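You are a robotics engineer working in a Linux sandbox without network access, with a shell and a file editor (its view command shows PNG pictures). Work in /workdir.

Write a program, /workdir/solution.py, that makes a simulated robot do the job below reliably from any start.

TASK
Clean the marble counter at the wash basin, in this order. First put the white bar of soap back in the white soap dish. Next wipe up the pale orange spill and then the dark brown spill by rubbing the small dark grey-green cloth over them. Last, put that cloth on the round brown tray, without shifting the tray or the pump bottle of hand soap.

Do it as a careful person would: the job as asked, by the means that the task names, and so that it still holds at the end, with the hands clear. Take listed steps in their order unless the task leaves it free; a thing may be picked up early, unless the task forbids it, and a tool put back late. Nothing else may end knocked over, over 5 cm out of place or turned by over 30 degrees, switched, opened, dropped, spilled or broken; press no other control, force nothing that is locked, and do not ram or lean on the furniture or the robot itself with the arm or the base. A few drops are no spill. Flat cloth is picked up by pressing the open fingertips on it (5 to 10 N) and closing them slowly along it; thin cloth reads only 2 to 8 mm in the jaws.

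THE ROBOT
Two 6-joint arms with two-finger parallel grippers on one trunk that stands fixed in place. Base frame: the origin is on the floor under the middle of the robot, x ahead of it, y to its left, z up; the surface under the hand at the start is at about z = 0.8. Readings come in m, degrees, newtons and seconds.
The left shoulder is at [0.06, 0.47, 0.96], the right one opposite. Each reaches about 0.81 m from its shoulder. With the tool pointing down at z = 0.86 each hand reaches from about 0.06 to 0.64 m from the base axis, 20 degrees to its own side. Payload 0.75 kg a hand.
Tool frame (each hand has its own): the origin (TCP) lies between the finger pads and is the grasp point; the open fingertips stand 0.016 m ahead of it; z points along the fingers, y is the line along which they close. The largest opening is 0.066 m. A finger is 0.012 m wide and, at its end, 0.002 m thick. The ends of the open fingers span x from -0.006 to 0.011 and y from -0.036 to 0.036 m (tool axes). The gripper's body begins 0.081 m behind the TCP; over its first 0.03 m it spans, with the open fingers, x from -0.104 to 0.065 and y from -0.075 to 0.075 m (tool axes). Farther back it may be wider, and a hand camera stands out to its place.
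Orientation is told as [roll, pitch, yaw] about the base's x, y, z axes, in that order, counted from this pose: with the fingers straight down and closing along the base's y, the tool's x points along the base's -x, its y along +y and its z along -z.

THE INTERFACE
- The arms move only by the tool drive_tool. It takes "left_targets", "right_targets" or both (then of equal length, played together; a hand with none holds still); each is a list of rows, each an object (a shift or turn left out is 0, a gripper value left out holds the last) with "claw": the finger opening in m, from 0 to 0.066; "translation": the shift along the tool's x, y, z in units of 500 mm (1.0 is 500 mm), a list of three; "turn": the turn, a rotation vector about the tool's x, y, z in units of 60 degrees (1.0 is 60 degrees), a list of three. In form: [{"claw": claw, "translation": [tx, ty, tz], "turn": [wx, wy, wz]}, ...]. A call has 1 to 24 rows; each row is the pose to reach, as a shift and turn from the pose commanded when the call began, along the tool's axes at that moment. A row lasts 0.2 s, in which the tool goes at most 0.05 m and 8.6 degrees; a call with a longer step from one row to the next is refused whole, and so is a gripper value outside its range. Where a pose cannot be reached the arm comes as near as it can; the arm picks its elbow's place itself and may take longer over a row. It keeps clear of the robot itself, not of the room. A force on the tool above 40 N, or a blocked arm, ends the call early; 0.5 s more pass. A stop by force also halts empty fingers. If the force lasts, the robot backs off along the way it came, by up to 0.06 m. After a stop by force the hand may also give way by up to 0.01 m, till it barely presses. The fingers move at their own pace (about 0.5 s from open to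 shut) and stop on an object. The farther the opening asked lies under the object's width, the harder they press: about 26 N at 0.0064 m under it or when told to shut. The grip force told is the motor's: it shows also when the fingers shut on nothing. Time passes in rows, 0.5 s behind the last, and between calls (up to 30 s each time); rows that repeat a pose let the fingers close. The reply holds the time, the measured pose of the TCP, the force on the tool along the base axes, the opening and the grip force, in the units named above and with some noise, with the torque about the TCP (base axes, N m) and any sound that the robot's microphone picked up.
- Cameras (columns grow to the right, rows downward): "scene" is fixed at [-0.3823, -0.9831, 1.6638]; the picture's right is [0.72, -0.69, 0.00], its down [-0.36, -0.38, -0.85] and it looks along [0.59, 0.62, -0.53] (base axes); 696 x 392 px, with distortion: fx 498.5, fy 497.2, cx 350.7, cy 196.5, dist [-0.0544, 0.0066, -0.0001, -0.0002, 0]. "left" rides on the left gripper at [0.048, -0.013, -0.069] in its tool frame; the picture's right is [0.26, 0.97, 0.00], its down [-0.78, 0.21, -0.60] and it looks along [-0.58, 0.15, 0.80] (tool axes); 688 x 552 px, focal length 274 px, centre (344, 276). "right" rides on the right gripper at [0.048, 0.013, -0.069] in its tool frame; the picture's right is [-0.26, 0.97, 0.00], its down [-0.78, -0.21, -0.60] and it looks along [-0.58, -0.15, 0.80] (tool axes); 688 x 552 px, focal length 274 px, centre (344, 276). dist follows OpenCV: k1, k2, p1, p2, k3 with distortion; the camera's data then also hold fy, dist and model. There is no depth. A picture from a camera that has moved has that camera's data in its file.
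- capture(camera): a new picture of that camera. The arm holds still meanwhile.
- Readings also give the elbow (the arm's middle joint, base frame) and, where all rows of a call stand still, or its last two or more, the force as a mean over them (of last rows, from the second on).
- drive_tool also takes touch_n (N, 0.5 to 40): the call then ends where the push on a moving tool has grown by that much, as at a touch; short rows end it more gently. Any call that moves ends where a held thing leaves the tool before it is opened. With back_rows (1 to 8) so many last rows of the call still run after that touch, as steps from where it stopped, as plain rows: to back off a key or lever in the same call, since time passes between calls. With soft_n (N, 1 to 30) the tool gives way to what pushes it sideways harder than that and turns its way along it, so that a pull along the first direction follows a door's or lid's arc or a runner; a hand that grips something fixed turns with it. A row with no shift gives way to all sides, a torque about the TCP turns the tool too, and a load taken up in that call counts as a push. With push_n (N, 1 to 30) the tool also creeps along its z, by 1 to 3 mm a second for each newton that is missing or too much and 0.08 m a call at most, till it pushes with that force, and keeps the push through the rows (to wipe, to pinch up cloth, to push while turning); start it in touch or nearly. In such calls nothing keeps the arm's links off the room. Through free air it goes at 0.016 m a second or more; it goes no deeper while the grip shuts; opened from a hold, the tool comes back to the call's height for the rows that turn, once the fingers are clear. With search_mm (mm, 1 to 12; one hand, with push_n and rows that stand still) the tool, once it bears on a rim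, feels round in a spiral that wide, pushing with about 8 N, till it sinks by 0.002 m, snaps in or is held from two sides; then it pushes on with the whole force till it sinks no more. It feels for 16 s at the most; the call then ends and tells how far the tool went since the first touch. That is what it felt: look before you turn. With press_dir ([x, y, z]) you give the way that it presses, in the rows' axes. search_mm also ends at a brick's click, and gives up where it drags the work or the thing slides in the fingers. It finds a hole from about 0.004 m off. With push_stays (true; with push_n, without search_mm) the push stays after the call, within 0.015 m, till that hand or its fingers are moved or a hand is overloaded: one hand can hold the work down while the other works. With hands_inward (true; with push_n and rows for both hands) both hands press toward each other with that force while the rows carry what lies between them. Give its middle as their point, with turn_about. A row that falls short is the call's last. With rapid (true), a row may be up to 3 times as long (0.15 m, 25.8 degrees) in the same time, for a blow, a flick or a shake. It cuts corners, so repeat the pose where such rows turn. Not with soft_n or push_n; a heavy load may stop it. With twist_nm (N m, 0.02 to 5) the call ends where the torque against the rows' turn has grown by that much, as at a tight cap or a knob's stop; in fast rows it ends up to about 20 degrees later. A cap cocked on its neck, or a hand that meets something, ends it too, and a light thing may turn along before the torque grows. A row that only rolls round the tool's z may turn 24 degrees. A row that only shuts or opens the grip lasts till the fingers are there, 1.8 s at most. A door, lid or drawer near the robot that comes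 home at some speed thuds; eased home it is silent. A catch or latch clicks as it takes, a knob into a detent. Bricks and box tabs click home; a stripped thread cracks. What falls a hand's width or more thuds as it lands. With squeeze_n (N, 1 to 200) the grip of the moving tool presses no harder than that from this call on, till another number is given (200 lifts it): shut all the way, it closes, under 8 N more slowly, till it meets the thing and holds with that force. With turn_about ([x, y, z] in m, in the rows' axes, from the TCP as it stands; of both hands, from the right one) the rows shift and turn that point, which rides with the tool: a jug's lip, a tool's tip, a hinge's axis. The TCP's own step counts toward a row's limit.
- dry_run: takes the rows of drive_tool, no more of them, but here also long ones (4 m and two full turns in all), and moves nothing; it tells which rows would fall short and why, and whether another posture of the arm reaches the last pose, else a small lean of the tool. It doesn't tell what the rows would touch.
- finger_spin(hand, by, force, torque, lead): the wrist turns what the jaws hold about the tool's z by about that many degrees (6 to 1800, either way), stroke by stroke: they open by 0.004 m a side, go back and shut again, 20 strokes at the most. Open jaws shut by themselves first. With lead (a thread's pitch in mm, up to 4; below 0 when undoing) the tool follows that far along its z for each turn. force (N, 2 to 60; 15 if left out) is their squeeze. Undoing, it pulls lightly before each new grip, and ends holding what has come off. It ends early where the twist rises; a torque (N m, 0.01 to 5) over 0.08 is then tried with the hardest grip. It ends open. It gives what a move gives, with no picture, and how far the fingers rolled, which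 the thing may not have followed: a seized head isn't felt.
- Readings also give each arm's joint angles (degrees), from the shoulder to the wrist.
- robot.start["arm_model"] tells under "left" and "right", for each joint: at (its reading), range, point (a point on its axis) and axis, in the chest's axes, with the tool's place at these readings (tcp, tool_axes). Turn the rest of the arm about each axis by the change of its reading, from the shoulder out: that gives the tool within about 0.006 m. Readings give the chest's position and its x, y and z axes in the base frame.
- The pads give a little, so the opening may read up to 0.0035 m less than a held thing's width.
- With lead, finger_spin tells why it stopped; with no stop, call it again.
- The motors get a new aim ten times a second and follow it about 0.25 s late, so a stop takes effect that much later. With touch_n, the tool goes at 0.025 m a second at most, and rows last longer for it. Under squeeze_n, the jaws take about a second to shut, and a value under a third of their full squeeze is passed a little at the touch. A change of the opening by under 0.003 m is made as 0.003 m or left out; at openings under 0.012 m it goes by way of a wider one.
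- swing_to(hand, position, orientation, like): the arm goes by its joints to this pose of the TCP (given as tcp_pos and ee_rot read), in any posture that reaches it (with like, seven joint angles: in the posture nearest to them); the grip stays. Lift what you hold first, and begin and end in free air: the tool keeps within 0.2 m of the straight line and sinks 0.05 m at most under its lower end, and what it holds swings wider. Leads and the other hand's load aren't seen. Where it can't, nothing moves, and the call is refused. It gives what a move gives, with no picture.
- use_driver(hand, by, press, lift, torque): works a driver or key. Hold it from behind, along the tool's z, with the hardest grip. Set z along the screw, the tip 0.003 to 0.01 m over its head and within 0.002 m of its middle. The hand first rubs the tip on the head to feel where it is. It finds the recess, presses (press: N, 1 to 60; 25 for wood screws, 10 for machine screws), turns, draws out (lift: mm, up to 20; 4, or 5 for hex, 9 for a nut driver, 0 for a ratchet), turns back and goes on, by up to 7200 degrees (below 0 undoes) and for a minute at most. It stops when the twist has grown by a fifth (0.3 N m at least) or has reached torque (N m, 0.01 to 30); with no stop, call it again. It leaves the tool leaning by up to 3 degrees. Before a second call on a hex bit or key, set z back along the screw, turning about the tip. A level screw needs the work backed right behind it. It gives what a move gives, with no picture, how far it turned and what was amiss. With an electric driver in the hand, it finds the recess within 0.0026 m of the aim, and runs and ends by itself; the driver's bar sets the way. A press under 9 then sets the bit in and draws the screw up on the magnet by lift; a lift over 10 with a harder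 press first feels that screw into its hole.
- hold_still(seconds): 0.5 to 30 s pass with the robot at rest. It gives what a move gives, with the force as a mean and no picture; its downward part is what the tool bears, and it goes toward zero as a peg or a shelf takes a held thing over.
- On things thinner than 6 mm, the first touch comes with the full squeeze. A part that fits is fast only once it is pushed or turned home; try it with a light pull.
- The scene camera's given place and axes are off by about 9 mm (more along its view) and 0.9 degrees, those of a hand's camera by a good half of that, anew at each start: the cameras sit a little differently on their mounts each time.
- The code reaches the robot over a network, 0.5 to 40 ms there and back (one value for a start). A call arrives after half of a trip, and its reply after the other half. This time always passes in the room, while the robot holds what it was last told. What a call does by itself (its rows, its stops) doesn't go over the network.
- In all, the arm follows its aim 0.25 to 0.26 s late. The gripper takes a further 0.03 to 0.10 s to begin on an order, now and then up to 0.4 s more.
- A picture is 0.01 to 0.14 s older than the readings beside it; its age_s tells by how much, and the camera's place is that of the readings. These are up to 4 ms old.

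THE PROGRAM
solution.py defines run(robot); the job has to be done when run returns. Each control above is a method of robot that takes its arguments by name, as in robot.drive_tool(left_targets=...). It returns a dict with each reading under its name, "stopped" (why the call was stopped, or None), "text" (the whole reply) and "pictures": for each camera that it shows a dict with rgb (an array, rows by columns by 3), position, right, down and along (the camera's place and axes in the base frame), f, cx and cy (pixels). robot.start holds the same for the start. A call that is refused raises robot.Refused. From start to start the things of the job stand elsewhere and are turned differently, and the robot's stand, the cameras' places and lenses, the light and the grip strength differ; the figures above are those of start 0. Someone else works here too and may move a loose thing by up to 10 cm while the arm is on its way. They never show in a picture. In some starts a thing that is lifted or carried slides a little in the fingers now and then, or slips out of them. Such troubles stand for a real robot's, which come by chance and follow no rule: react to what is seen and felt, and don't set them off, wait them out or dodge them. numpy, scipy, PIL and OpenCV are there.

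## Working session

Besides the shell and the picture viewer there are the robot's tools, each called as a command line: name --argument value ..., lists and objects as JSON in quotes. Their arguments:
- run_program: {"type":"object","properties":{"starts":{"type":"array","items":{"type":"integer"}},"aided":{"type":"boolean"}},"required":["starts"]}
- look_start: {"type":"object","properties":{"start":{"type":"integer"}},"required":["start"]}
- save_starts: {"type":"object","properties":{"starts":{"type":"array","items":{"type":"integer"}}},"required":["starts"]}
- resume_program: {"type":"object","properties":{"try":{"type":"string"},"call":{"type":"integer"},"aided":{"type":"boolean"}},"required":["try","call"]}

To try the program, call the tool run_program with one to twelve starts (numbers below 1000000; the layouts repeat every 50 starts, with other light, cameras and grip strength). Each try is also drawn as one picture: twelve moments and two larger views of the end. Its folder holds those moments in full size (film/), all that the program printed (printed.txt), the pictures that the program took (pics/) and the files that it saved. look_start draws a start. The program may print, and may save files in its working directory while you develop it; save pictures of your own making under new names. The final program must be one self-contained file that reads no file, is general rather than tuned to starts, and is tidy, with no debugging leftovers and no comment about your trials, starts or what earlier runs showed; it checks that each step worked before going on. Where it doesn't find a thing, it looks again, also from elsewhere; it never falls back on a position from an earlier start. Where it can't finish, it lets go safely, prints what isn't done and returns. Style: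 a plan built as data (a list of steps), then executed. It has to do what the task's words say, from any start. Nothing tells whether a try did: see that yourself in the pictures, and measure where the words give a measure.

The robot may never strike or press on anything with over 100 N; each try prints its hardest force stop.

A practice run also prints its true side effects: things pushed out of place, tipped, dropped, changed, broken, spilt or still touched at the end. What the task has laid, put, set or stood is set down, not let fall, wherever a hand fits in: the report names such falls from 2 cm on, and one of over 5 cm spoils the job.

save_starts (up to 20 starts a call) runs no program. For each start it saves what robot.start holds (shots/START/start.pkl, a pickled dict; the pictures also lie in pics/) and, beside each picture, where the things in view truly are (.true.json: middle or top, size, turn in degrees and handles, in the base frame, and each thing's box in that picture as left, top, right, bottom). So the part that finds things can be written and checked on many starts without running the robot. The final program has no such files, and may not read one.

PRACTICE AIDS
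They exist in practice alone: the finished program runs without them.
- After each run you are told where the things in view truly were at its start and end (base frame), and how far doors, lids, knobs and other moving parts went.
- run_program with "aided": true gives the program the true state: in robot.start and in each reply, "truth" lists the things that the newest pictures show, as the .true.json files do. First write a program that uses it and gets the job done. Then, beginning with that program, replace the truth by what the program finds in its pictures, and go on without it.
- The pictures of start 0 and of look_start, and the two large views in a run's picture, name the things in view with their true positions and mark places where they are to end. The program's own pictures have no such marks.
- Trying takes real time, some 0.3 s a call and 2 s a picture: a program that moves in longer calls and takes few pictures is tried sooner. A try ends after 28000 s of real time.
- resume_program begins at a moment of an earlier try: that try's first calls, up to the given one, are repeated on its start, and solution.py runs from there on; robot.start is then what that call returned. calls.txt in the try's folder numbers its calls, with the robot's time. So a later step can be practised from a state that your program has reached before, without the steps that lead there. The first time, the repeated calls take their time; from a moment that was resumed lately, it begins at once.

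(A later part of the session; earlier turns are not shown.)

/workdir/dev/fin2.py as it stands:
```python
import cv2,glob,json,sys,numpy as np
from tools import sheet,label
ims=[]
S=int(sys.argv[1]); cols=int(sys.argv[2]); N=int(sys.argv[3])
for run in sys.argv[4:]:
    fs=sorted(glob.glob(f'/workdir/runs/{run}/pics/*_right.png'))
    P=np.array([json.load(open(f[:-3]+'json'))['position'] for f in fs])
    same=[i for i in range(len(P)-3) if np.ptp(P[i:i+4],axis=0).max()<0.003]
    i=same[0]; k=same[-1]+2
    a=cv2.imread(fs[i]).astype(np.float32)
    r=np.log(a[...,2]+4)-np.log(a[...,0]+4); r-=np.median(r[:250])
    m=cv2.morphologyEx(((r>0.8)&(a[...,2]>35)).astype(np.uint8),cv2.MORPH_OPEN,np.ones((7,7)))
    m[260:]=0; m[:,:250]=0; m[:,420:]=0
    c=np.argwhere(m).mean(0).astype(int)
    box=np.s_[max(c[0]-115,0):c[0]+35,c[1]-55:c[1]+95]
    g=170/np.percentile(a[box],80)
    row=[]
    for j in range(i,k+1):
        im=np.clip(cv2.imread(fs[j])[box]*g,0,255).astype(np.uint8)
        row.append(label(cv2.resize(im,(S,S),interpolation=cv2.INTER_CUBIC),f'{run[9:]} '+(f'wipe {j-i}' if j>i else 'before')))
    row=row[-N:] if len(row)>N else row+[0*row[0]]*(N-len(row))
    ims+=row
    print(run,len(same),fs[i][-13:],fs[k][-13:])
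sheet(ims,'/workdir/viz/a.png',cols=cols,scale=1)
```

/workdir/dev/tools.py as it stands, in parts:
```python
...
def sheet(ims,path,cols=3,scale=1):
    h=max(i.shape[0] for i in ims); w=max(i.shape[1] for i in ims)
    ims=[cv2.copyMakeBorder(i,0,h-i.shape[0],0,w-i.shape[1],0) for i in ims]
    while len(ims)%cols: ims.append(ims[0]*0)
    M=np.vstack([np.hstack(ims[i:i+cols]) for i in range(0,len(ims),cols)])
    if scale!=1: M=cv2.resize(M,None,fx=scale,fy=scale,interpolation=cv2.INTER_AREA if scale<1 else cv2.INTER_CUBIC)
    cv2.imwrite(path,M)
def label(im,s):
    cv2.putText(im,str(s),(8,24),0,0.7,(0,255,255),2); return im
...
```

run_program --starts '[44,45,46,47,48,49,203,311,427,516,608,729]'

```text
start 44: the program ran to its end; ended at 266 s after 148 calls; force stops 0; side effects: none; picture: runs/023_start44/film.png
truly, at the start (base frame, m): bar of soap middle [0.306, -0.455, 0.815], turned -52.0 degrees; soap dish top [0.47, -0.429, 0.81], turned -57.0 degrees; cleaning cloth middle [0.695, 0.511, 0.81], its own corners [[0.642, 0.566, 0.818], [0.648, 0.575, 0.822], [0.726, 0.569, 0.803], [0.723, 0.564, 0.801]], 18% lying open; round tray top [0.38, -0.17, 0.804], turned -90.0 degrees; soap pump middle [0.419, -0.143, 0.98], slid to -0.0 (shut 0.0, open 0.012); pump collar middle [0.42, -0.145, 0.883], turned -90.0 degrees; hand soap bottle middle [0.42, -0.145, 0.871], turned -90.0 degrees; round tray middle [0.38, -0.17, 0.812], turned -90.0 degrees; soap dish middle [0.47, -0.429, 0.812], turned -57.0 degrees
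truly, at the end (base frame, m): bar of soap middle [0.468, -0.433, 0.824], turned -54.0 degrees; soap dish top [0.47, -0.429, 0.81], turned -57.0 degrees; cleaning cloth middle [0.342, -0.2, 0.824], its own corners [[0.304, -0.149, 0.819], [0.311, -0.136, 0.826], [0.368, -0.202, 0.809], [0.361, -0.205, 0.809]], 14% lying open; round tray top [0.38, -0.17, 0.804], turned -90.0 degrees; soap pump middle [0.419, -0.143, 0.98], slid to -0.0 (shut 0.0, open 0.012); soap dish middle [0.47, -0.429, 0.812], turned -57.0 degrees; pump collar middle [0.42, -0.145, 0.883], turned -90.0 degrees; hand soap bottle middle [0.42, -0.145, 0.871], turned -90.0 degrees; round tray middle [0.38, -0.17, 0.812], turned -90.0 degrees; sponge middle [0.67, -0.28, 0.816]; toothbrush middle [0.69, -0.47, 0.808], turned -82.0 degrees; left towel ring middle [0.404, 0.494, 0.657], turned to 0.0 degrees (shut 0.0, open 90.0)
truly, parts that move: soap pump slides from 0 (shut) to 12 (open) mm: -0 at the start, -0 to -0 on the way, -0 at the end; left towel ring turns from 0 (shut) to 90 (open) degrees: 0 at the start, 0 to 0 on the way, 0 at the end; right towel ring turns from 0 (shut) to 90 (open) degrees: 0 at the start, 0 to 0 on the way, 0 at the end; tap lever turns from 0 (shut) to 25 (open) degrees: -0 at the start, -0 to -0 on the way, -0 at the end; pop-up waste slides from 0 (shut) to 11 (open) mm: -0 at the start, -0 to -0 on the way, -0 at the end
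put the soap in the soap dish: the soap has left the right hand
The job is done.

start 45: the program ran to its end; ended at 263 s after 143 calls; force stops 0; side effects: none; picture: runs/023_start45/film.png
truly, at the start (base frame, m): bar of soap middle [0.385, -0.49, 0.815], turned 130.0 degrees; soap dish top [0.518, -0.529, 0.81], turned 100.0 degrees; cleaning cloth middle [0.745, 0.461, 0.81], its own corners [[0.692, 0.516, 0.818], [0.698, 0.525, 0.822], [0.776, 0.519, 0.803], [0.773, 0.514, 0.801]], 18% lying open; round tray top [0.43, -0.22, 0.804], turned -90.0 degrees; soap pump middle [0.469, -0.193, 0.98], slid to -0.0 (shut 0.0, open 0.012); pump collar middle [0.47, -0.195, 0.883], turned -90.0 degrees; hand soap bottle middle [0.47, -0.195, 0.871], turned -90.0 degrees; round tray middle [0.43, -0.22, 0.812], turned -90.0 degrees; soap dish middle [0.518, -0.529, 0.812], turned 100.0 degrees; sponge middle [0.72, -0.33, 0.816]; top drawer unit drawer middle [0.432, -0.463, 0.657], slid to 0.0 (shut 0.0, open 0.333); toothbrush middle [0.74, -0.52, 0.808], turned -82.0 degrees
truly, at the end (base frame, m): bar of soap middle [0.516, -0.533, 0.824], turned 101.0 degrees; soap dish top [0.518, -0.529, 0.81], turned 100.0 degrees; cleaning cloth middle [0.385, -0.253, 0.824], its own corners [[0.329, -0.222, 0.82], [0.328, -0.205, 0.834], [0.38, -0.211, 0.806], [0.389, -0.217, 0.805]], 14% lying open; round tray top [0.43, -0.22, 0.804], turned -90.0 degrees; soap pump middle [0.469, -0.193, 0.98], slid to -0.0 (shut 0.0, open 0.012); pump collar middle [0.47, -0.195, 0.883], turned -90.0 degrees; hand soap bottle middle [0.47, -0.195, 0.871], turned -90.0 degrees; soap dish middle [0.518, -0.529, 0.812], turned 100.0 degrees; round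 tray middle [0.43, -0.22, 0.812], turned -90.0 degrees; left towel ring middle [0.454, 0.444, 0.657], turned to 0.0 degrees (shut 0.0, open 90.0); top drawer unit drawer middle [0.432, -0.463, 0.657], slid to 0.0 (shut 0.0, open 0.333)
truly, parts that move: soap pump slides from 0 (shut) to 12 (open) mm: -0 at the start, -0 to -0 on the way, -0 at the end; top drawer unit drawer slides from 0 (shut) to 333 (open) mm: 0 at the start, 0 to 0 on the way, 0 at the end; left towel ring turns from 0 (shut) to 90 (open) degrees: 0 at the start, 0 to 0 on the way, 0 at the end; second drawer unit drawer slides from 0 (shut) to 333 (open) mm: 0 at the start, 0 to 0 on the way, 0 at the end; tap lever turns from 0 (shut) to 25 (open) degrees: -0 at the start, -0 to -0 on the way, -0 at the end; pop-up waste slides from 0 (shut) to 11 (open) mm: -0 at the start, -0 to -0 on the way, -0 at the end
The job is done.

start 46: the program ran to its end; ended at 250 s after 142 calls; force stops 0; side effects: none; picture: runs/023_start46/film.png
truly, at the start (base frame, m): bar of soap middle [0.447, -0.571, 0.815], turned -70.0 degrees; soap dish top [0.585, -0.514, 0.81], turned -109.0 degrees; cleaning cloth middle [0.695, 0.461, 0.81], its own corners [[0.642, 0.516, 0.818], [0.648, 0.525, 0.822], [0.726, 0.519, 0.803], [0.723, 0.514, 0.801]], 18% lying open; round tray top [0.38, -0.22, 0.804], turned -90.0 degrees; soap pump middle [0.419, -0.193, 0.98], slid to -0.0 (shut 0.0, open 0.012); pump collar middle [0.42, -0.195, 0.883], turned -90.0 degrees; hand soap bottle middle [0.42, -0.195, 0.871], turned -90.0 degrees; round tray middle [0.38, -0.22, 0.812], turned -90.0 degrees; soap dish middle [0.585, -0.514, 0.812], turned -109.0 degrees; sponge middle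 [0.67, -0.33, 0.816]; toothbrush middle [0.69, -0.52, 0.808], turned -82.0 degrees; top drawer unit drawer middle [0.382, -0.463, 0.657], slid to 0.0 (shut 0.0, open 0.333); plastic cup middle [0.79, -0.5, 0.85], turned -90.0 degrees; nail brush middle [0.8, -0.34, 0.817], turned -75.0 degrees
truly, at the end (base frame, m): bar of soap middle [0.581, -0.517, 0.824], turned -108.0 degrees; soap dish top [0.585, -0.514, 0.81], turned -109.0 degrees; cleaning cloth middle [0.341, -0.259, 0.824], its own corners [[0.292, -0.215, 0.824], [0.296, -0.205, 0.826], [0.351, -0.224, 0.805], [0.356, -0.232, 0.805]], 14% lying open; round tray top [0.38, -0.22, 0.804], turned -90.0 degrees; soap pump middle [0.419, -0.193, 0.98], slid to -0.0 (shut 0.0, open 0.012); pump collar middle [0.42, -0.195, 0.883], turned -90.0 degrees; hand soap bottle middle [0.42, -0.195, 0.871], turned -90.0 degrees; round tray middle [0.38, -0.22, 0.812], turned -90.0 degrees; soap dish middle [0.585, -0.514, 0.812], turned -109.0 degrees; sponge middle [0.67, -0.33, 0.816]; left towel ring middle [0.404, 0.444, 0.657], turned to 0.0 degrees (shut 0.0, open 90.0); top drawer unit drawer middle [0.382, -0.463, 0.657], slid to 0.0 (shut 0.0, open 0.333); toothbrush middle [0.69, -0.52, 0.808], turned -82.0 degrees
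truly, parts that move: soap pump slides from 0 (shut) to 12 (open) mm: -0 at the start, -0 to -0 on the way, -0 at the end; top drawer unit drawer slides from 0 (shut) to 333 (open) mm: 0 at the start, 0 to 0 on the way, 0 at the end; left towel ring turns from 0 (shut) to 90 (open) degrees: 0 at the start, 0 to 0 on the way, 0 at the end; second drawer unit drawer slides from 0 (shut) to 333 (open) mm: 0 at the start, 0 to 0 on the way, 0 at the end; tap temperature swivel turns from -40 (shut) to 40 (open) degrees: 14 at the start, 14 to 14 on the way, 14 at the end; tap lever turns from 0 (shut) to 25 (open) degrees: -0 at the start, -0 to -0 on the way, -0 at the end; pop-up waste slides from 0 (shut) to 11 (open) mm: -0 at the start, -0 to -0 on the way, -0 at the end
The job is done.

start 47: the program ran to its end; ended at 250 s after 142 calls; force stops 0; side effects: none; picture: runs/023_start47/film.png
truly, at the start (base frame, m): bar of soap middle [0.368, -0.586, 0.815], turned -95.0 degrees; soap dish top [0.542, -0.491, 0.81], turned 37.0 degrees; cleaning cloth middle [0.695, 0.461, 0.81], its own corners [[0.642, 0.516, 0.818], [0.648, 0.525, 0.822], [0.726, 0.519, 0.803], [0.723, 0.514, 0.801]], 18% lying open; round tray top [0.38, -0.22, 0.804], turned -90.0 degrees; soap pump middle [0.419, -0.193, 0.98], slid to -0.0 (shut 0.0, open 0.012); pump collar middle [0.42, -0.195, 0.883], turned -90.0 degrees; hand soap bottle middle [0.42, -0.195, 0.871], turned -90.0 degrees; round tray middle [0.38, -0.22, 0.812], turned -90.0 degrees; soap dish middle [0.542, -0.491, 0.812], turned 37.0 degrees; sponge middle [0.67, -0.33, 0.816]
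truly, at the end (base frame, m): bar of soap middle [0.54, -0.491, 0.824], turned 36.0 degrees; soap dish top [0.542, -0.491, 0.81], turned 37.0 degrees; cleaning cloth middle [0.331, -0.25, 0.821], its own corners [[0.295, -0.193, 0.806], [0.304, -0.185, 0.812], [0.36, -0.234, 0.805], [0.358, -0.226, 0.805]], 16% lying open; round tray top [0.38, -0.22, 0.804], turned -90.0 degrees; soap pump middle [0.419, -0.193, 0.98], slid to -0.0 (shut 0.0, open 0.012); pump collar middle [0.42, -0.195, 0.883], turned -90.0 degrees; hand soap bottle middle [0.42, -0.195, 0.871], turned -90.0 degrees; round tray middle [0.38, -0.22, 0.812], turned -90.0 degrees; soap dish middle [0.542, -0.491, 0.812], turned 37.0 degrees; sponge middle [0.67, -0.33, 0.816]; left towel ring middle [0.404, 0.444, 0.657], turned to 0.0 degrees (shut 0.0, open 90.0); toothbrush middle [0.69, -0.52, 0.808], turned -82.0 degrees
truly, parts that move: soap pump slides from 0 (shut) to 12 (open) mm: -0 at the start, -0 to -0 on the way, -0 at the end; left towel ring turns from 0 (shut) to 90 (open) degrees: 0 at the start, 0 to 0 on the way, 0 at the end; right towel ring turns from 0 (shut) to 90 (open) degrees: 0 at the start, 0 to 0 on the way, 0 at the end; tap lever turns from 0 (shut) to 25 (open) degrees: -0 at the start, -0 to -0 on the way, -0 at the end; tap temperature swivel turns from -40 (shut) to 40 (open) degrees: 14 at the start, 14 to 14 on the way, 14 at the end; pop-up waste slides from 0 (shut) to 11 (open) mm: -0 at the start, -0 to -0 on the way, -0 at the end
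The job is done.

start 48: the program ran to its end; ended at 275 s after 161 calls; force stops 0; side effects: none; picture: runs/023_start48/film.png
truly, at the start (base frame, m): bar of soap middle [0.357, -0.475, 0.815], turned -153.0 degrees; soap dish top [0.51, -0.531, 0.81], turned -22.0 degrees; cleaning cloth middle [0.694, 0.461, 0.81], its own corners [[0.642, 0.517, 0.818], [0.648, 0.525, 0.822], [0.726, 0.52, 0.803], [0.723, 0.514, 0.801]], 18% lying open; round tray top [0.38, -0.22, 0.804], turned -90.0 degrees; soap pump middle [0.419, -0.193, 0.98], slid to -0.0 (shut 0.0, open 0.012); pump collar middle [0.42, -0.195, 0.883], turned -90.0 degrees; hand soap bottle middle [0.42, -0.195, 0.871], turned -90.0 degrees; round tray middle [0.38, -0.22, 0.812], turned -90.0 degrees
truly, at the end (base frame, m): bar of soap middle [0.509, -0.528, 0.824], turned 159.0 degrees; soap dish top [0.51, -0.531, 0.81], turned -22.0 degrees; cleaning cloth middle [0.338, -0.241, 0.826], its own corners [[0.288, -0.198, 0.832], [0.295, -0.185, 0.831], [0.34, -0.209, 0.807], [0.345, -0.219, 0.808]], 13% lying open; round tray top [0.38, -0.22, 0.804], turned -90.0 degrees; soap pump middle [0.419, -0.193, 0.98], slid to -0.0 (shut 0.0, open 0.012); pump collar middle [0.42, -0.195, 0.883], turned -90.0 degrees; hand soap bottle middle [0.42, -0.195, 0.871], turned -90.0 degrees; soap dish middle [0.51, -0.531, 0.812], turned -22.0 degrees; round tray middle [0.38, -0.22, 0.812], turned -90.0 degrees; sponge middle [0.67, -0.33, 0.816]; left towel ring middle [0.404, 0.444, 0.657], turned to 0.0 degrees (shut 0.0, open 90.0); toothbrush middle [0.69, -0.52, 0.808], turned -82.0 degrees
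truly, parts that move: soap pump slides from 0 (shut) to 12 (open) mm: -0 at the start, -0 to -0 on the way, -0 at the end; left towel ring turns from 0 (shut) to 90 (open) degrees: 0 at the start, 0 to 0 on the way, 0 at the end; tap temperature swivel turns from -40 (shut) to 40 (open) degrees: 14 at the start, 14 to 14 on the way, 14 at the end; tap lever turns from 0 (shut) to 25 (open) degrees: -0 at the start, -0 to -0 on the way, -0 at the end; pop-up waste slides from 0 (shut) to 11 (open) mm: -0 at the start, -0 to -0 on the way, -0 at the end
wipe up the pale orange spill: stopped in row 8 (left hand): the held thing left the tool; the commanded pose is now the measured one
The job is done.

start 49: the program ran to its end; ended at 260 s after 151 calls; force stops 0; side effects: none; picture: runs/023_start49/film.png
truly, at the start (base frame, m): bar of soap middle [0.331, -0.588, 0.815], turned 93.0 degrees; soap dish top [0.546, -0.481, 0.81], turned -51.0 degrees; cleaning cloth middle [0.695, 0.461, 0.81], its own corners [[0.642, 0.516, 0.818], [0.648, 0.525, 0.822], [0.726, 0.519, 0.803], [0.723, 0.514, 0.801]], 18% lying open; round tray top [0.38, -0.22, 0.804], turned -90.0 degrees; soap pump middle [0.419, -0.193, 0.98], slid to -0.0 (shut 0.0, open 0.012); pump collar middle [0.42, -0.195, 0.883], turned -90.0 degrees; hand soap bottle middle [0.42, -0.195, 0.871], turned -90.0 degrees; round tray middle [0.38, -0.22, 0.812], turned -90.0 degrees; soap dish middle [0.546, -0.481, 0.812], turned -51.0 degrees; sponge middle [0.67, -0.33, 0.816]
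truly, at the end (base frame, m): bar of soap middle [0.545, -0.478, 0.824], turned 132.0 degrees; soap dish top [0.546, -0.481, 0.81], turned -51.0 degrees; cleaning cloth middle [0.321, -0.233, 0.824], its own corners [[0.261, -0.199, 0.824], [0.263, -0.188, 0.834], [0.333, -0.199, 0.805], [0.333, -0.204, 0.805]], 14% lying open; round tray top [0.38, -0.22, 0.804], turned -90.0 degrees; soap pump middle [0.419, -0.193, 0.98], slid to -0.0 (shut 0.0, open 0.012); pump collar middle [0.42, -0.195, 0.883], turned -90.0 degrees; hand soap bottle middle [0.42, -0.195, 0.871], turned -90.0 degrees; soap dish middle [0.546, -0.481, 0.812], turned -51.0 degrees; round tray middle [0.38, -0.22, 0.812], turned -90.0 degrees; sponge middle [0.67, -0.33, 0.816]; left towel ring middle [0.404, 0.444, 0.657], turned to 0.0 degrees (shut 0.0, open 90.0); top drawer unit drawer middle [0.382, -0.463, 0.657], slid to 0.0 (shut 0.0, open 0.333); toothbrush middle [0.69, -0.52, 0.808], turned -82.0 degrees
truly, parts that move: soap pump slides from 0 (shut) to 12 (open) mm: -0 at the start, -0 to -0 on the way, -0 at the end; left towel ring turns from 0 (shut) to 90 (open) degrees: 0 at the start, 0 to 0 on the way, 0 at the end; top drawer unit drawer slides from 0 (shut) to 333 (open) mm: 0 at the start, 0 to 0 on the way, 0 at the end; right towel ring turns from 0 (shut) to 90 (open) degrees: 0 at the start, 0 to 0 on the way, 0 at the end; tap lever turns from 0 (shut) to 25 (open) degrees: -0 at the start, -0 to -0 on the way, -0 at the end; tap temperature swivel turns from -40 (shut) to 40 (open) degrees: 14 at the start, 14 to 14 on the way, 14 at the end; pop-up waste slides from 0 (shut) to 11 (open) mm: -0 at the start, -0 to -0 on the way, -0 at the end
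put the soap in the soap dish: the soap isn't where it was seen
The job is done.

start 203: the program ran to its end; ended at 254 s after 145 calls; force stops 0; side effects: none; picture: runs/023_start203/film.png
truly, at the start (base frame, m): bar of soap middle [0.376, -0.45, 0.815], turned -153.0 degrees; soap dish top [0.545, -0.524, 0.81], turned 84.0 degrees; cleaning cloth middle [0.745, 0.461, 0.81], its own corners [[0.692, 0.516, 0.818], [0.698, 0.525, 0.822], [0.776, 0.519, 0.803], [0.773, 0.514, 0.801]], 18% lying open; round tray top [0.43, -0.22, 0.804], turned -90.0 degrees; soap pump middle [0.469, -0.193, 0.98], slid to -0.0 (shut 0.0, open 0.012); pump collar middle [0.47, -0.195, 0.883], turned -90.0 degrees; hand soap bottle middle [0.47, -0.195, 0.871], turned -90.0 degrees; round tray middle [0.43, -0.22, 0.812], turned -90.0 degrees; soap dish middle [0.545, -0.524, 0.812], turned 84.0 degrees; sponge middle [0.72, -0.33, 0.816]
truly, at the end (base frame, m): bar of soap middle [0.541, -0.525, 0.824], turned -96.0 degrees; soap dish top [0.545, -0.524, 0.81], turned 84.0 degrees; cleaning cloth middle [0.376, -0.249, 0.822], its own corners [[0.31, -0.229, 0.826], [0.314, -0.208, 0.816], [0.366, -0.218, 0.807], [0.356, -0.23, 0.805]], 15% lying open; round tray top [0.43, -0.22, 0.804], turned -90.0 degrees; soap pump middle [0.469, -0.193, 0.98], slid to -0.0 (shut 0.0, open 0.012); pump collar middle [0.47, -0.195, 0.883], turned -90.0 degrees; hand soap bottle middle [0.47, -0.195, 0.871], turned -90.0 degrees; round tray middle [0.43, -0.22, 0.812], turned -90.0 degrees; soap dish middle [0.545, -0.524, 0.812], turned 84.0 degrees; left towel ring middle [0.454, 0.444, 0.657], turned to 0.0 degrees (shut 0.0, open 90.0)
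truly, parts that move: soap pump slides from 0 (shut) to 12 (open) mm: -0 at the start, -0 to -0 on the way, -0 at the end; left towel ring turns from 0 (shut) to 90 (open) degrees: 0 at the start, 0 to 0 on the way, 0 at the end; top drawer unit drawer slides from 0 (shut) to 333 (open) mm: 0 at the start, 0 to 0 on the way, 0 at the end; tap lever turns from 0 (shut) to 25 (open) degrees: -0 at the start, -0 to -0 on the way, -0 at the end; tap temperature swivel turns from -40 (shut) to 40 (open) degrees: 14 at the start, 14 to 14 on the way, 14 at the end; pop-up waste slides from 0 (shut) to 11 (open) mm: -0 at the start, -0 to -0 on the way, -0 at the end
The job is done.

start 311: the program ran to its end; ended at 250 s after 143 calls; force stops 0; side effects: none; picture: runs/023_start311/film.png
truly, at the start (base frame, m): bar of soap middle [0.429, -0.371, 0.815], turned 16.0 degrees; soap dish top [0.633, -0.465, 0.81], turned -126.0 degrees; cleaning cloth middle [0.744, 0.511, 0.81], its own corners [[0.692, 0.567, 0.818], [0.698, 0.575, 0.822], [0.776, 0.57, 0.803], [0.773, 0.564, 0.801]], 18% lying open; round tray top [0.43, -0.17, 0.804], turned -90.0 degrees; soap pump middle [0.469, -0.143, 0.98], slid to -0.0 (shut 0.0, open 0.012); pump collar middle [0.47, -0.145, 0.883], turned -90.0 degrees; hand soap bottle middle [0.47, -0.145, 0.871], turned -90.0 degrees; round tray middle [0.43, -0.17, 0.812], turned -90.0 degrees
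truly, at the end (base frame, m): bar of soap middle [0.63, -0.464, 0.824], turned 54.0 degrees; soap dish top [0.633, -0.465, 0.81], turned -126.0 degrees; cleaning cloth middle [0.386, -0.206, 0.824], its own corners [[0.336, -0.164, 0.821], [0.343, -0.15, 0.823], [0.395, -0.186, 0.805], [0.383, -0.199, 0.806]], 15% lying open; round tray top [0.43, -0.17, 0.804], turned -90.0 degrees; soap pump middle [0.469, -0.143, 0.98], slid to -0.0 (shut 0.0, open 0.012); pump collar middle [0.47, -0.145, 0.883], turned -90.0 degrees; hand soap bottle middle [0.47, -0.145, 0.871], turned -90.0 degrees; round tray middle [0.43, -0.17, 0.812], turned -90.0 degrees; soap dish middle [0.633, -0.465, 0.812], turned -126.0 degrees; left towel ring middle [0.454, 0.494, 0.657], turned to 0.0 degrees (shut 0.0, open 90.0)
truly, parts that move: soap pump slides from 0 (shut) to 12 (open) mm: -0 at the start, -0 to -0 on the way, -0 at the end; left towel ring turns from 0 (shut) to 90 (open) degrees: 0 at the start, 0 to 0 on the way, 0 at the end; tap lever turns from 0 (shut) to 25 (open) degrees: -0 at the start, -0 to -0 on the way, -0 at the end; pop-up waste slides from 0 (shut) to 11 (open) mm: -0 at the start, -0 to -0 on the way, -0 at the end
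The job is done.

start 427: the program ran to its end; ended at 246 s after 140 calls; force stops 0; side effects: none; picture: runs/023_start427/film.png
truly, at the start (base frame, m): bar of soap middle [0.349, -0.43, 0.815], turned -174.0 degrees; soap dish top [0.515, -0.435, 0.81], turned 156.0 degrees; cleaning cloth middle [0.695, 0.511, 0.81], its own corners [[0.642, 0.566, 0.818], [0.648, 0.575, 0.822], [0.726, 0.569, 0.803], [0.723, 0.564, 0.801]], 18% lying open; round tray top [0.38, -0.17, 0.804], turned -90.0 degrees; soap pump middle [0.419, -0.143, 0.98], slid to -0.0 (shut 0.0, open 0.012); pump collar middle [0.42, -0.145, 0.883], turned -90.0 degrees; hand soap bottle middle [0.42, -0.145, 0.871], turned -90.0 degrees; round tray middle [0.38, -0.17, 0.812], turned -90.0 degrees; soap dish middle [0.515, -0.435, 0.812], turned 156.0 degrees; sponge middle [0.67, -0.28, 0.816]
truly, at the end (base frame, m): bar of soap middle [0.515, -0.433, 0.824], turned 155.0 degrees; soap dish top [0.515, -0.435, 0.81], turned 156.0 degrees; cleaning cloth middle [0.337, -0.203, 0.822], its own corners [[0.287, -0.155, 0.822], [0.296, -0.141, 0.83], [0.359, -0.169, 0.805], [0.35, -0.165, 0.807]], 14% lying open; round tray top [0.38, -0.17, 0.804], turned -90.0 degrees; soap pump middle [0.419, -0.143, 0.98], slid to -0.0 (shut 0.0, open 0.012); pump collar middle [0.42, -0.145, 0.883], turned -90.0 degrees; soap dish middle [0.515, -0.435, 0.812], turned 156.0 degrees; hand soap bottle middle [0.42, -0.145, 0.871], turned -90.0 degrees; round tray middle [0.38, -0.17, 0.812], turned -90.0 degrees; left towel ring middle [0.404, 0.494, 0.657], turned to 0.0 degrees (shut 0.0, open 90.0); sponge middle [0.67, -0.28, 0.816]; toothbrush middle [0.69, -0.47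, 0.808], turned -82.0 degrees
truly, parts that move: soap pump slides from 0 (shut) to 12 (open) mm: -0 at the start, -0 to -0 on the way, -0 at the end; left towel ring turns from 0 (shut) to 90 (open) degrees: 0 at the start, 0 to 0 on the way, 0 at the end; right towel ring turns from 0 (shut) to 90 (open) degrees: 0 at the start, 0 to 0 on the way, 0 at the end; tap lever turns from 0 (shut) to 25 (open) degrees: -0 at the start, -0 to -0 on the way, -0 at the end; tap temperature swivel turns from -40 (shut) to 40 (open) degrees: 14 at the start, 14 to 14 on the way, 14 at the end; pop-up waste slides from 0 (shut) to 11 (open) mm: -0 at the start, -0 to -0 on the way, -0 at the end
The job is done.

start 516: the program ran to its end; ended at 245 s after 141 calls; force stops 0; side effects: none; picture: runs/023_start516/film.png
truly, at the start (base frame, m): bar of soap middle [0.362, -0.584, 0.815], turned -4.0 degrees; soap dish top [0.55, -0.467, 0.81], turned -173.0 degrees; cleaning cloth middle [0.694, 0.461, 0.81], its own corners [[0.642, 0.517, 0.818], [0.648, 0.525, 0.822], [0.726, 0.52, 0.803], [0.723, 0.514, 0.801]], 18% lying open; round tray top [0.38, -0.22, 0.804], turned -90.0 degrees; soap pump middle [0.419, -0.193, 0.98], slid to -0.0 (shut 0.0, open 0.012); pump collar middle [0.42, -0.195, 0.883], turned -90.0 degrees; hand soap bottle middle [0.42, -0.195, 0.871], turned -90.0 degrees; round tray middle [0.38, -0.22, 0.812], turned -90.0 degrees; soap dish middle [0.55, -0.467, 0.812], turned -173.0 degrees; sponge middle [0.67, -0.33, 0.816]
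truly, at the end (base frame, m): bar of soap middle [0.551, -0.466, 0.824], turned 7.0 degrees; soap dish top [0.55, -0.467, 0.81], turned -173.0 degrees; cleaning cloth middle [0.328, -0.246, 0.823], its own corners [[0.283, -0.194, 0.805], [0.284, -0.186, 0.814], [0.366, -0.221, 0.811], [0.365, -0.228, 0.805]], 15% lying open; round tray top [0.38, -0.22, 0.804], turned -90.0 degrees; soap pump middle [0.419, -0.193, 0.98], slid to -0.0 (shut 0.0, open 0.012); pump collar middle [0.42, -0.195, 0.883], turned -90.0 degrees; hand soap bottle middle [0.42, -0.195, 0.871], turned -90.0 degrees; soap dish middle [0.55, -0.467, 0.812], turned -173.0 degrees; round tray middle [0.38, -0.22, 0.812], turned -90.0 degrees; left towel ring middle [0.404, 0.444, 0.657], turned to 0.0 degrees (shut 0.0, open 90.0); sponge middle [0.67, -0.33, 0.816]; toothbrush middle [0.69, -0.52, 0.808], turned -82.0 degrees
truly, parts that move: soap pump slides from 0 (shut) to 12 (open) mm: -0 at the start, -0 to -0 on the way, -0 at the end; left towel ring turns from 0 (shut) to 90 (open) degrees: 0 at the start, 0 to 0 on the way, 0 at the end; right towel ring turns from 0 (shut) to 90 (open) degrees: 0 at the start, 0 to 0 on the way, 0 at the end; tap lever turns from 0 (shut) to 25 (open) degrees: -0 at the start, -0 to -0 on the way, -0 at the end; tap temperature swivel turns from -40 (shut) to 40 (open) degrees: 14 at the start, 14 to 14 on the way, 14 at the end; pop-up waste slides from 0 (shut) to 11 (open) mm: -0 at the start, -0 to -0 on the way, -0 at the end
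The job is done.

start 608: the program ran to its end; ended at 248 s after 142 calls; force stops 0; side effects: none; picture: runs/023_start608/film.png
truly, at the start (base frame, m): bar of soap middle [0.36, -0.5, 0.815], turned -166.0 degrees; soap dish top [0.539, -0.539, 0.81], turned 42.0 degrees; cleaning cloth middle [0.694, 0.461, 0.81], its own corners [[0.642, 0.517, 0.818], [0.648, 0.525, 0.822], [0.726, 0.52, 0.803], [0.723, 0.514, 0.801]], 18% lying open; round tray top [0.38, -0.22, 0.804], turned -90.0 degrees; soap pump middle [0.419, -0.193, 0.98], slid to -0.0 (shut 0.0, open 0.012); pump collar middle [0.42, -0.195, 0.883], turned -90.0 degrees; hand soap bottle middle [0.42, -0.195, 0.871], turned -90.0 degrees; round tray middle [0.38, -0.22, 0.812], turned -90.0 degrees; sponge middle [0.67, -0.33, 0.816]; soap dish middle [0.539, -0.539, 0.812], turned 42.0 degrees; toothbrush middle [0.69, -0.52, 0.808], turned -82.0 degrees; nail brush middle [0.8, -0.34, 0.817], turned -75.0 degrees; plastic cup middle [0.79, -0.5, 0.85], turned -90.0 degrees
truly, at the end (base frame, m): bar of soap middle [0.536, -0.538, 0.824], turned -139.0 degrees; soap dish top [0.539, -0.539, 0.81], turned 42.0 degrees; cleaning cloth middle [0.336, -0.246, 0.825], its own corners [[0.282, -0.205, 0.825], [0.28, -0.198, 0.841], [0.332, -0.217, 0.805], [0.33, -0.225, 0.805]], 14% lying open; soap pump middle [0.419, -0.193, 0.98], slid to -0.0 (shut 0.0, open 0.012); pump collar middle [0.42, -0.195, 0.883], turned -90.0 degrees; hand soap bottle middle [0.42, -0.195, 0.871], turned -90.0 degrees; round tray middle [0.38, -0.22, 0.812], turned -90.0 degrees; soap dish middle [0.539, -0.539, 0.812], turned 42.0 degrees; sponge middle [0.67, -0.33, 0.816];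 left towel ring middle [0.404, 0.444, 0.657], turned to 0.0 degrees (shut 0.0, open 90.0); toothbrush middle [0.69, -0.52, 0.808], turned -82.0 degrees
truly, parts that move: soap pump slides from 0 (shut) to 12 (open) mm: -0 at the start, -0 to -0 on the way, -0 at the end; left towel ring turns from 0 (shut) to 90 (open) degrees: 0 at the start, 0 to 0 on the way, 0 at the end; tap temperature swivel turns from -40 (shut) to 40 (open) degrees: 14 at the start, 14 to 14 on the way, 14 at the end; tap lever turns from 0 (shut) to 25 (open) degrees: -0 at the start, -0 to -0 on the way, -0 at the end; pop-up waste slides from 0 (shut) to 11 (open) mm: -0 at the start, -0 to -0 on the way, -0 at the end
The job is done.

start 729: the program ran to its end; ended at 260 s after 146 calls; force stops 0; side effects: none; picture: runs/023_start729/film.png
truly, at the start (base frame, m): bar of soap middle [0.393, -0.414, 0.815], turned 172.0 degrees; soap dish top [0.55, -0.422, 0.81], turned 75.0 degrees; cleaning cloth middle [0.694, 0.511, 0.81], its own corners [[0.642, 0.567, 0.818], [0.648, 0.575, 0.822], [0.726, 0.57, 0.803], [0.723, 0.564, 0.801]], 18% lying open; round tray top [0.38, -0.17, 0.804], turned -90.0 degrees; soap pump middle [0.419, -0.143, 0.98], slid to -0.0 (shut 0.0, open 0.012); pump collar middle [0.42, -0.145, 0.883], turned -90.0 degrees; hand soap bottle middle [0.42, -0.145, 0.871], turned -90.0 degrees; round tray middle [0.38, -0.17, 0.812], turned -90.0 degrees; soap dish middle [0.55, -0.422, 0.812], turned 75.0 degrees; sponge middle [0.67, -0.28, 0.816]
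truly, at the end (base frame, m): bar of soap middle [0.544, -0.426, 0.824], turned -106.0 degrees; soap dish top [0.55, -0.422, 0.81], turned 75.0 degrees; cleaning cloth middle [0.328, -0.194, 0.825], its own corners [[0.278, -0.148, 0.819], [0.276, -0.141, 0.832], [0.35, -0.158, 0.807], [0.345, -0.162, 0.805]], 14% lying open; round tray top [0.38, -0.17, 0.804], turned -90.0 degrees; soap pump middle [0.419, -0.143, 0.98], slid to -0.0 (shut 0.0, open 0.012); pump collar middle [0.42, -0.145, 0.883], turned -90.0 degrees; soap dish middle [0.55, -0.422, 0.812], turned 75.0 degrees; hand soap bottle middle [0.42, -0.145, 0.871], turned -90.0 degrees; round tray middle [0.38, -0.17, 0.812], turned -90.0 degrees; sponge middle [0.67, -0.28, 0.816]; toothbrush middle [0.69, -0.47, 0.808], turned -82.0 degrees; left towel ring middle [0.404, 0.494, 0.657], turned to 0.0 degrees (shut 0.0, open 90.0)
truly, parts that move: soap pump slides from 0 (shut) to 12 (open) mm: -0 at the start, -0 to -0 on the way, -0 at the end; left towel ring turns from 0 (shut) to 90 (open) degrees: 0 at the start, 0 to 0 on the way, 0 at the end; top drawer unit drawer slides from 0 (shut) to 333 (open) mm: 0 at the start, 0 to 0 on the way, 0 at the end; tap lever turns from 0 (shut) to 25 (open) degrees: -0 at the start, -0 to -0 on the way, -0 at the end; tap temperature swivel turns from -40 (shut) to 40 (open) degrees: 14 at the start, 14 to 14 on the way, 14 at the end; pop-up waste slides from 0 (shut) to 11 (open) mm: -0 at the start, -0 to -0 on the way, -0 at the end
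The job is done.
```

```bash
cd /workdir && dev/py /workdir/dev/fin2.py 166 9 3 023_start{44,45,46,47,48,49,203,311,427,516,608,729} && cat > dev/fin7.py <<'E'
import cv2,glob
from tools import sheet,label
ims=[]
for run,cam,a,b in (('44','right',7,19),('49','right',6,18),('48','left',-9,-3)):
    for f in sorted(glob.glob(f'/workdir/runs/023_start{run}/pics/*_{cam}.png'))[a:(b if cam=='right' else None)][-12:][:12 if cam=='right' else 9][(0 if cam=='right' else 3):]:
        im=cv2.imread(f); ims.append(label(cv2.resize(im,None,fx=.36,fy=.36,interpolation=cv2.INTER_AREA),run+' '+f.split('/')[-1][:3]))
sheet(ims,'/workdir/viz/b.png',cols=6,scale=1)
E
dev/py /workdir/dev/fin7.py; md5sum solution.py runs/023_start44/solution.py; sed -n 25,60p runs/023_start44/calls.txt | tr '\n' ';'
```

```text
023_start44 1 072_right.png 134_right.png
023_start45 1 062_right.png 125_right.png
023_start46 1 065_right.png 127_right.png
023_start47 1 064_right.png 128_right.png
023_start48 1 067_right.png 151_right.png
023_start49 1 075_right.png 138_right.png
023_start203 1 066_right.png 130_right.png
023_start311 1 064_right.png 127_right.png
023_start427 1 058_right.png 121_right.png
023_start516 1 063_right.png 125_right.png
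023_start608 1 065_right.png 127_right.png
023_start729 1 069_right.png 131_right.png
b1caaedf514f96f38d0bf47756a7d4ec  solution.py
b1caaedf514f96f38d0bf47756a7d4ec  runs/023_start44/solution.py
25 36.3 s drive_tool;26 36.4 s capture;27 37.7 s drive_tool;28 37.7 s capture;29 39.0 s drive_tool;30 40.8 s drive_tool;31 42.1 s drive_tool;32 44.0 s drive_tool;33 45.6 s drive_tool;34 47.5 s drive_tool;35 49.9 s drive_tool;36 49.9 s capture;37 53.6 s drive_tool;38 53.6 s capture;39 55.5 s drive_tool;40 55.5 s capture;41 56.9 s drive_tool;42 56.9 s capture;43 58.3 s drive_tool;44 60.1 s drive_tool;45 61.4 s drive_tool;46 62.6 s drive_tool;47 64.1 s drive_tool;48 64.2 s capture;49 66.7 s drive_tool;50 67.9 s drive_tool;51 69.0 s drive_tool;52 71.0 s drive_tool;53 72.8 s drive_tool;54 74.3 s drive_tool;55 75.1 s swing_to;56 76.7 s drive_tool;57 77.6 s drive_tool;58 77.6 s capture;59 83.7 s drive_tool;60 83.7 s capture;
```

View /workdir/viz/a.png

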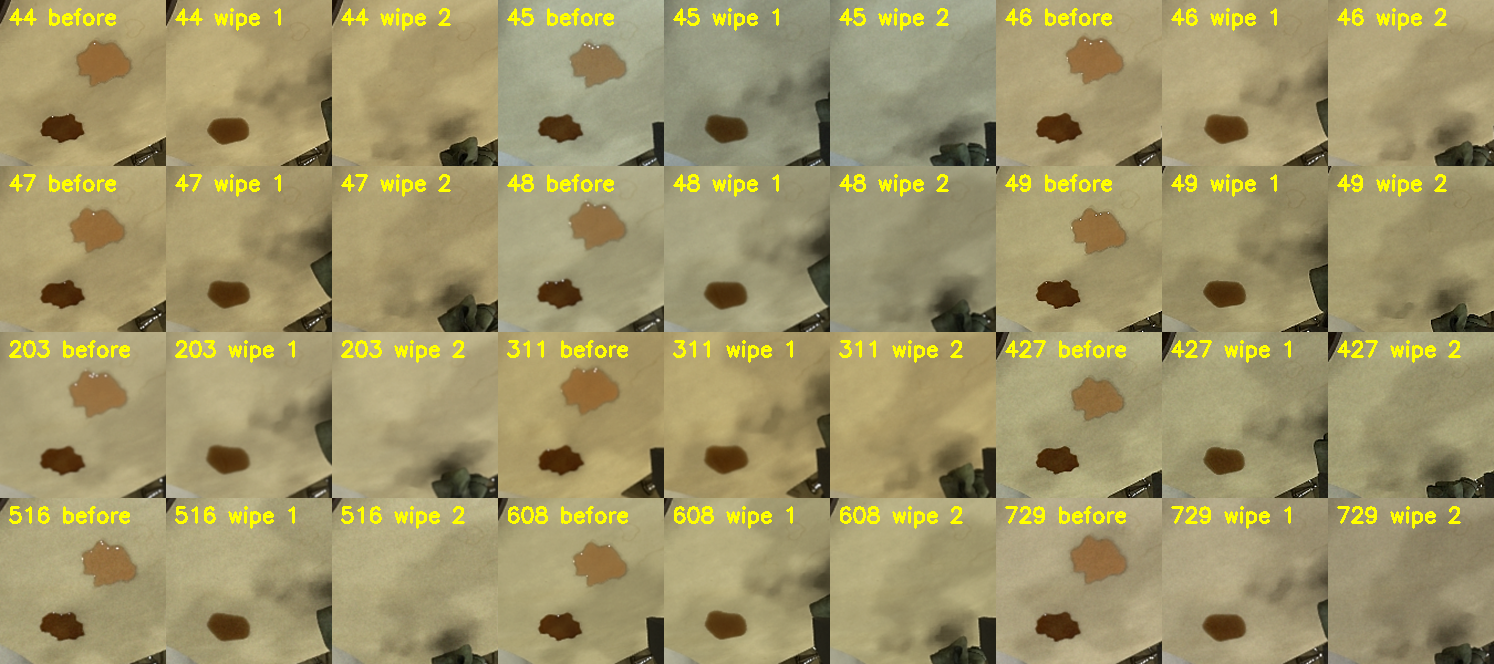

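View /workdir/viz/b.png

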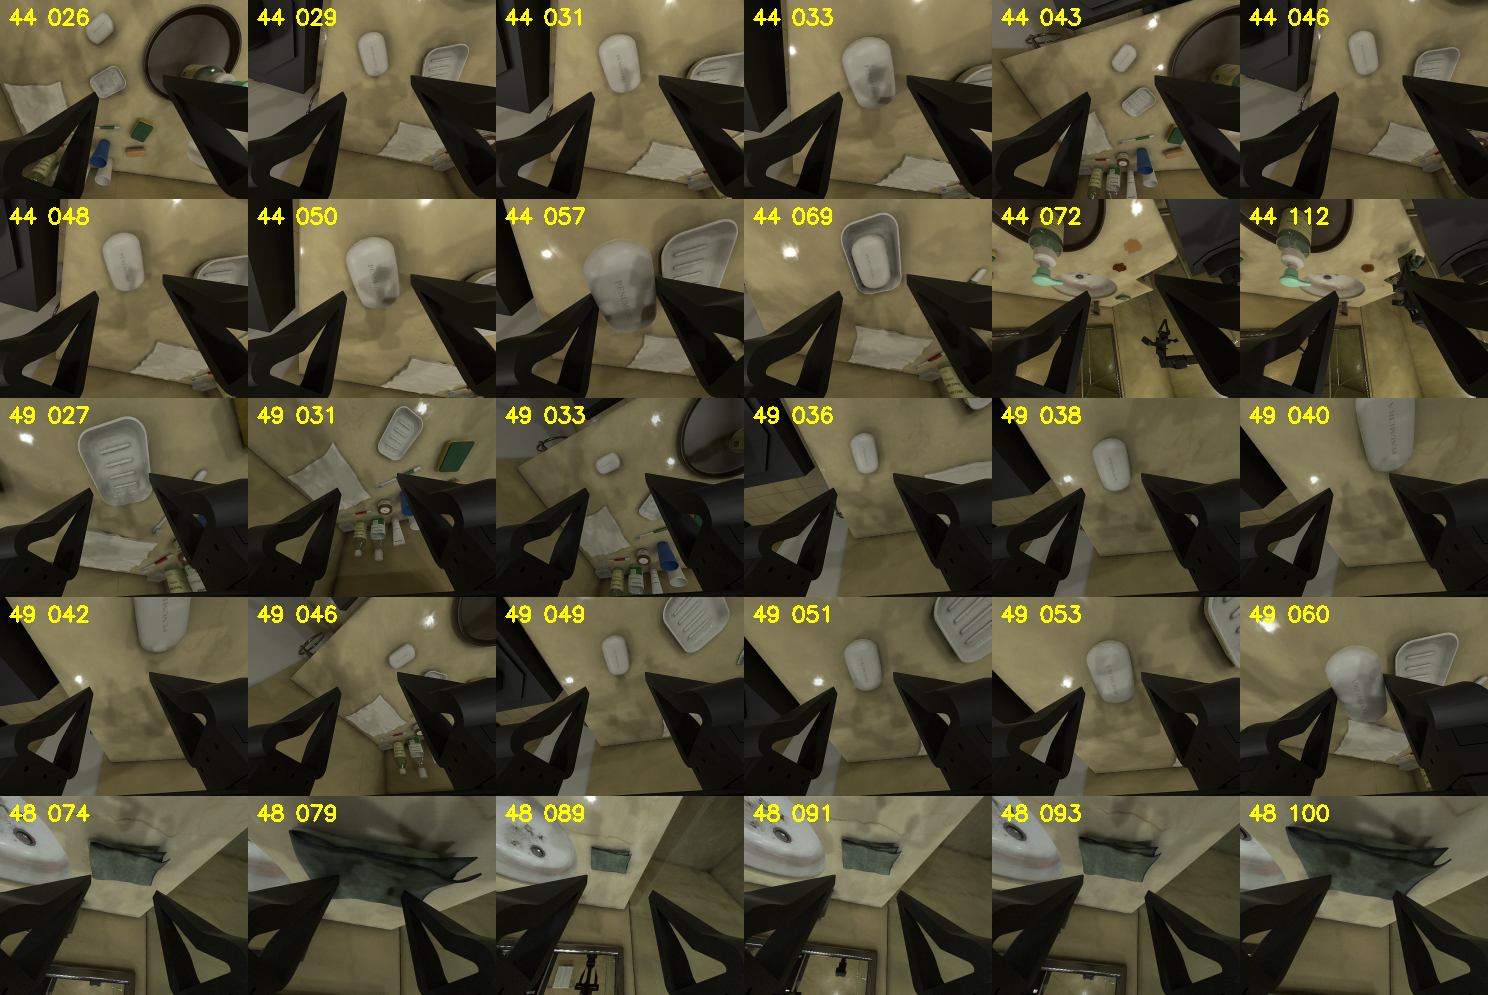

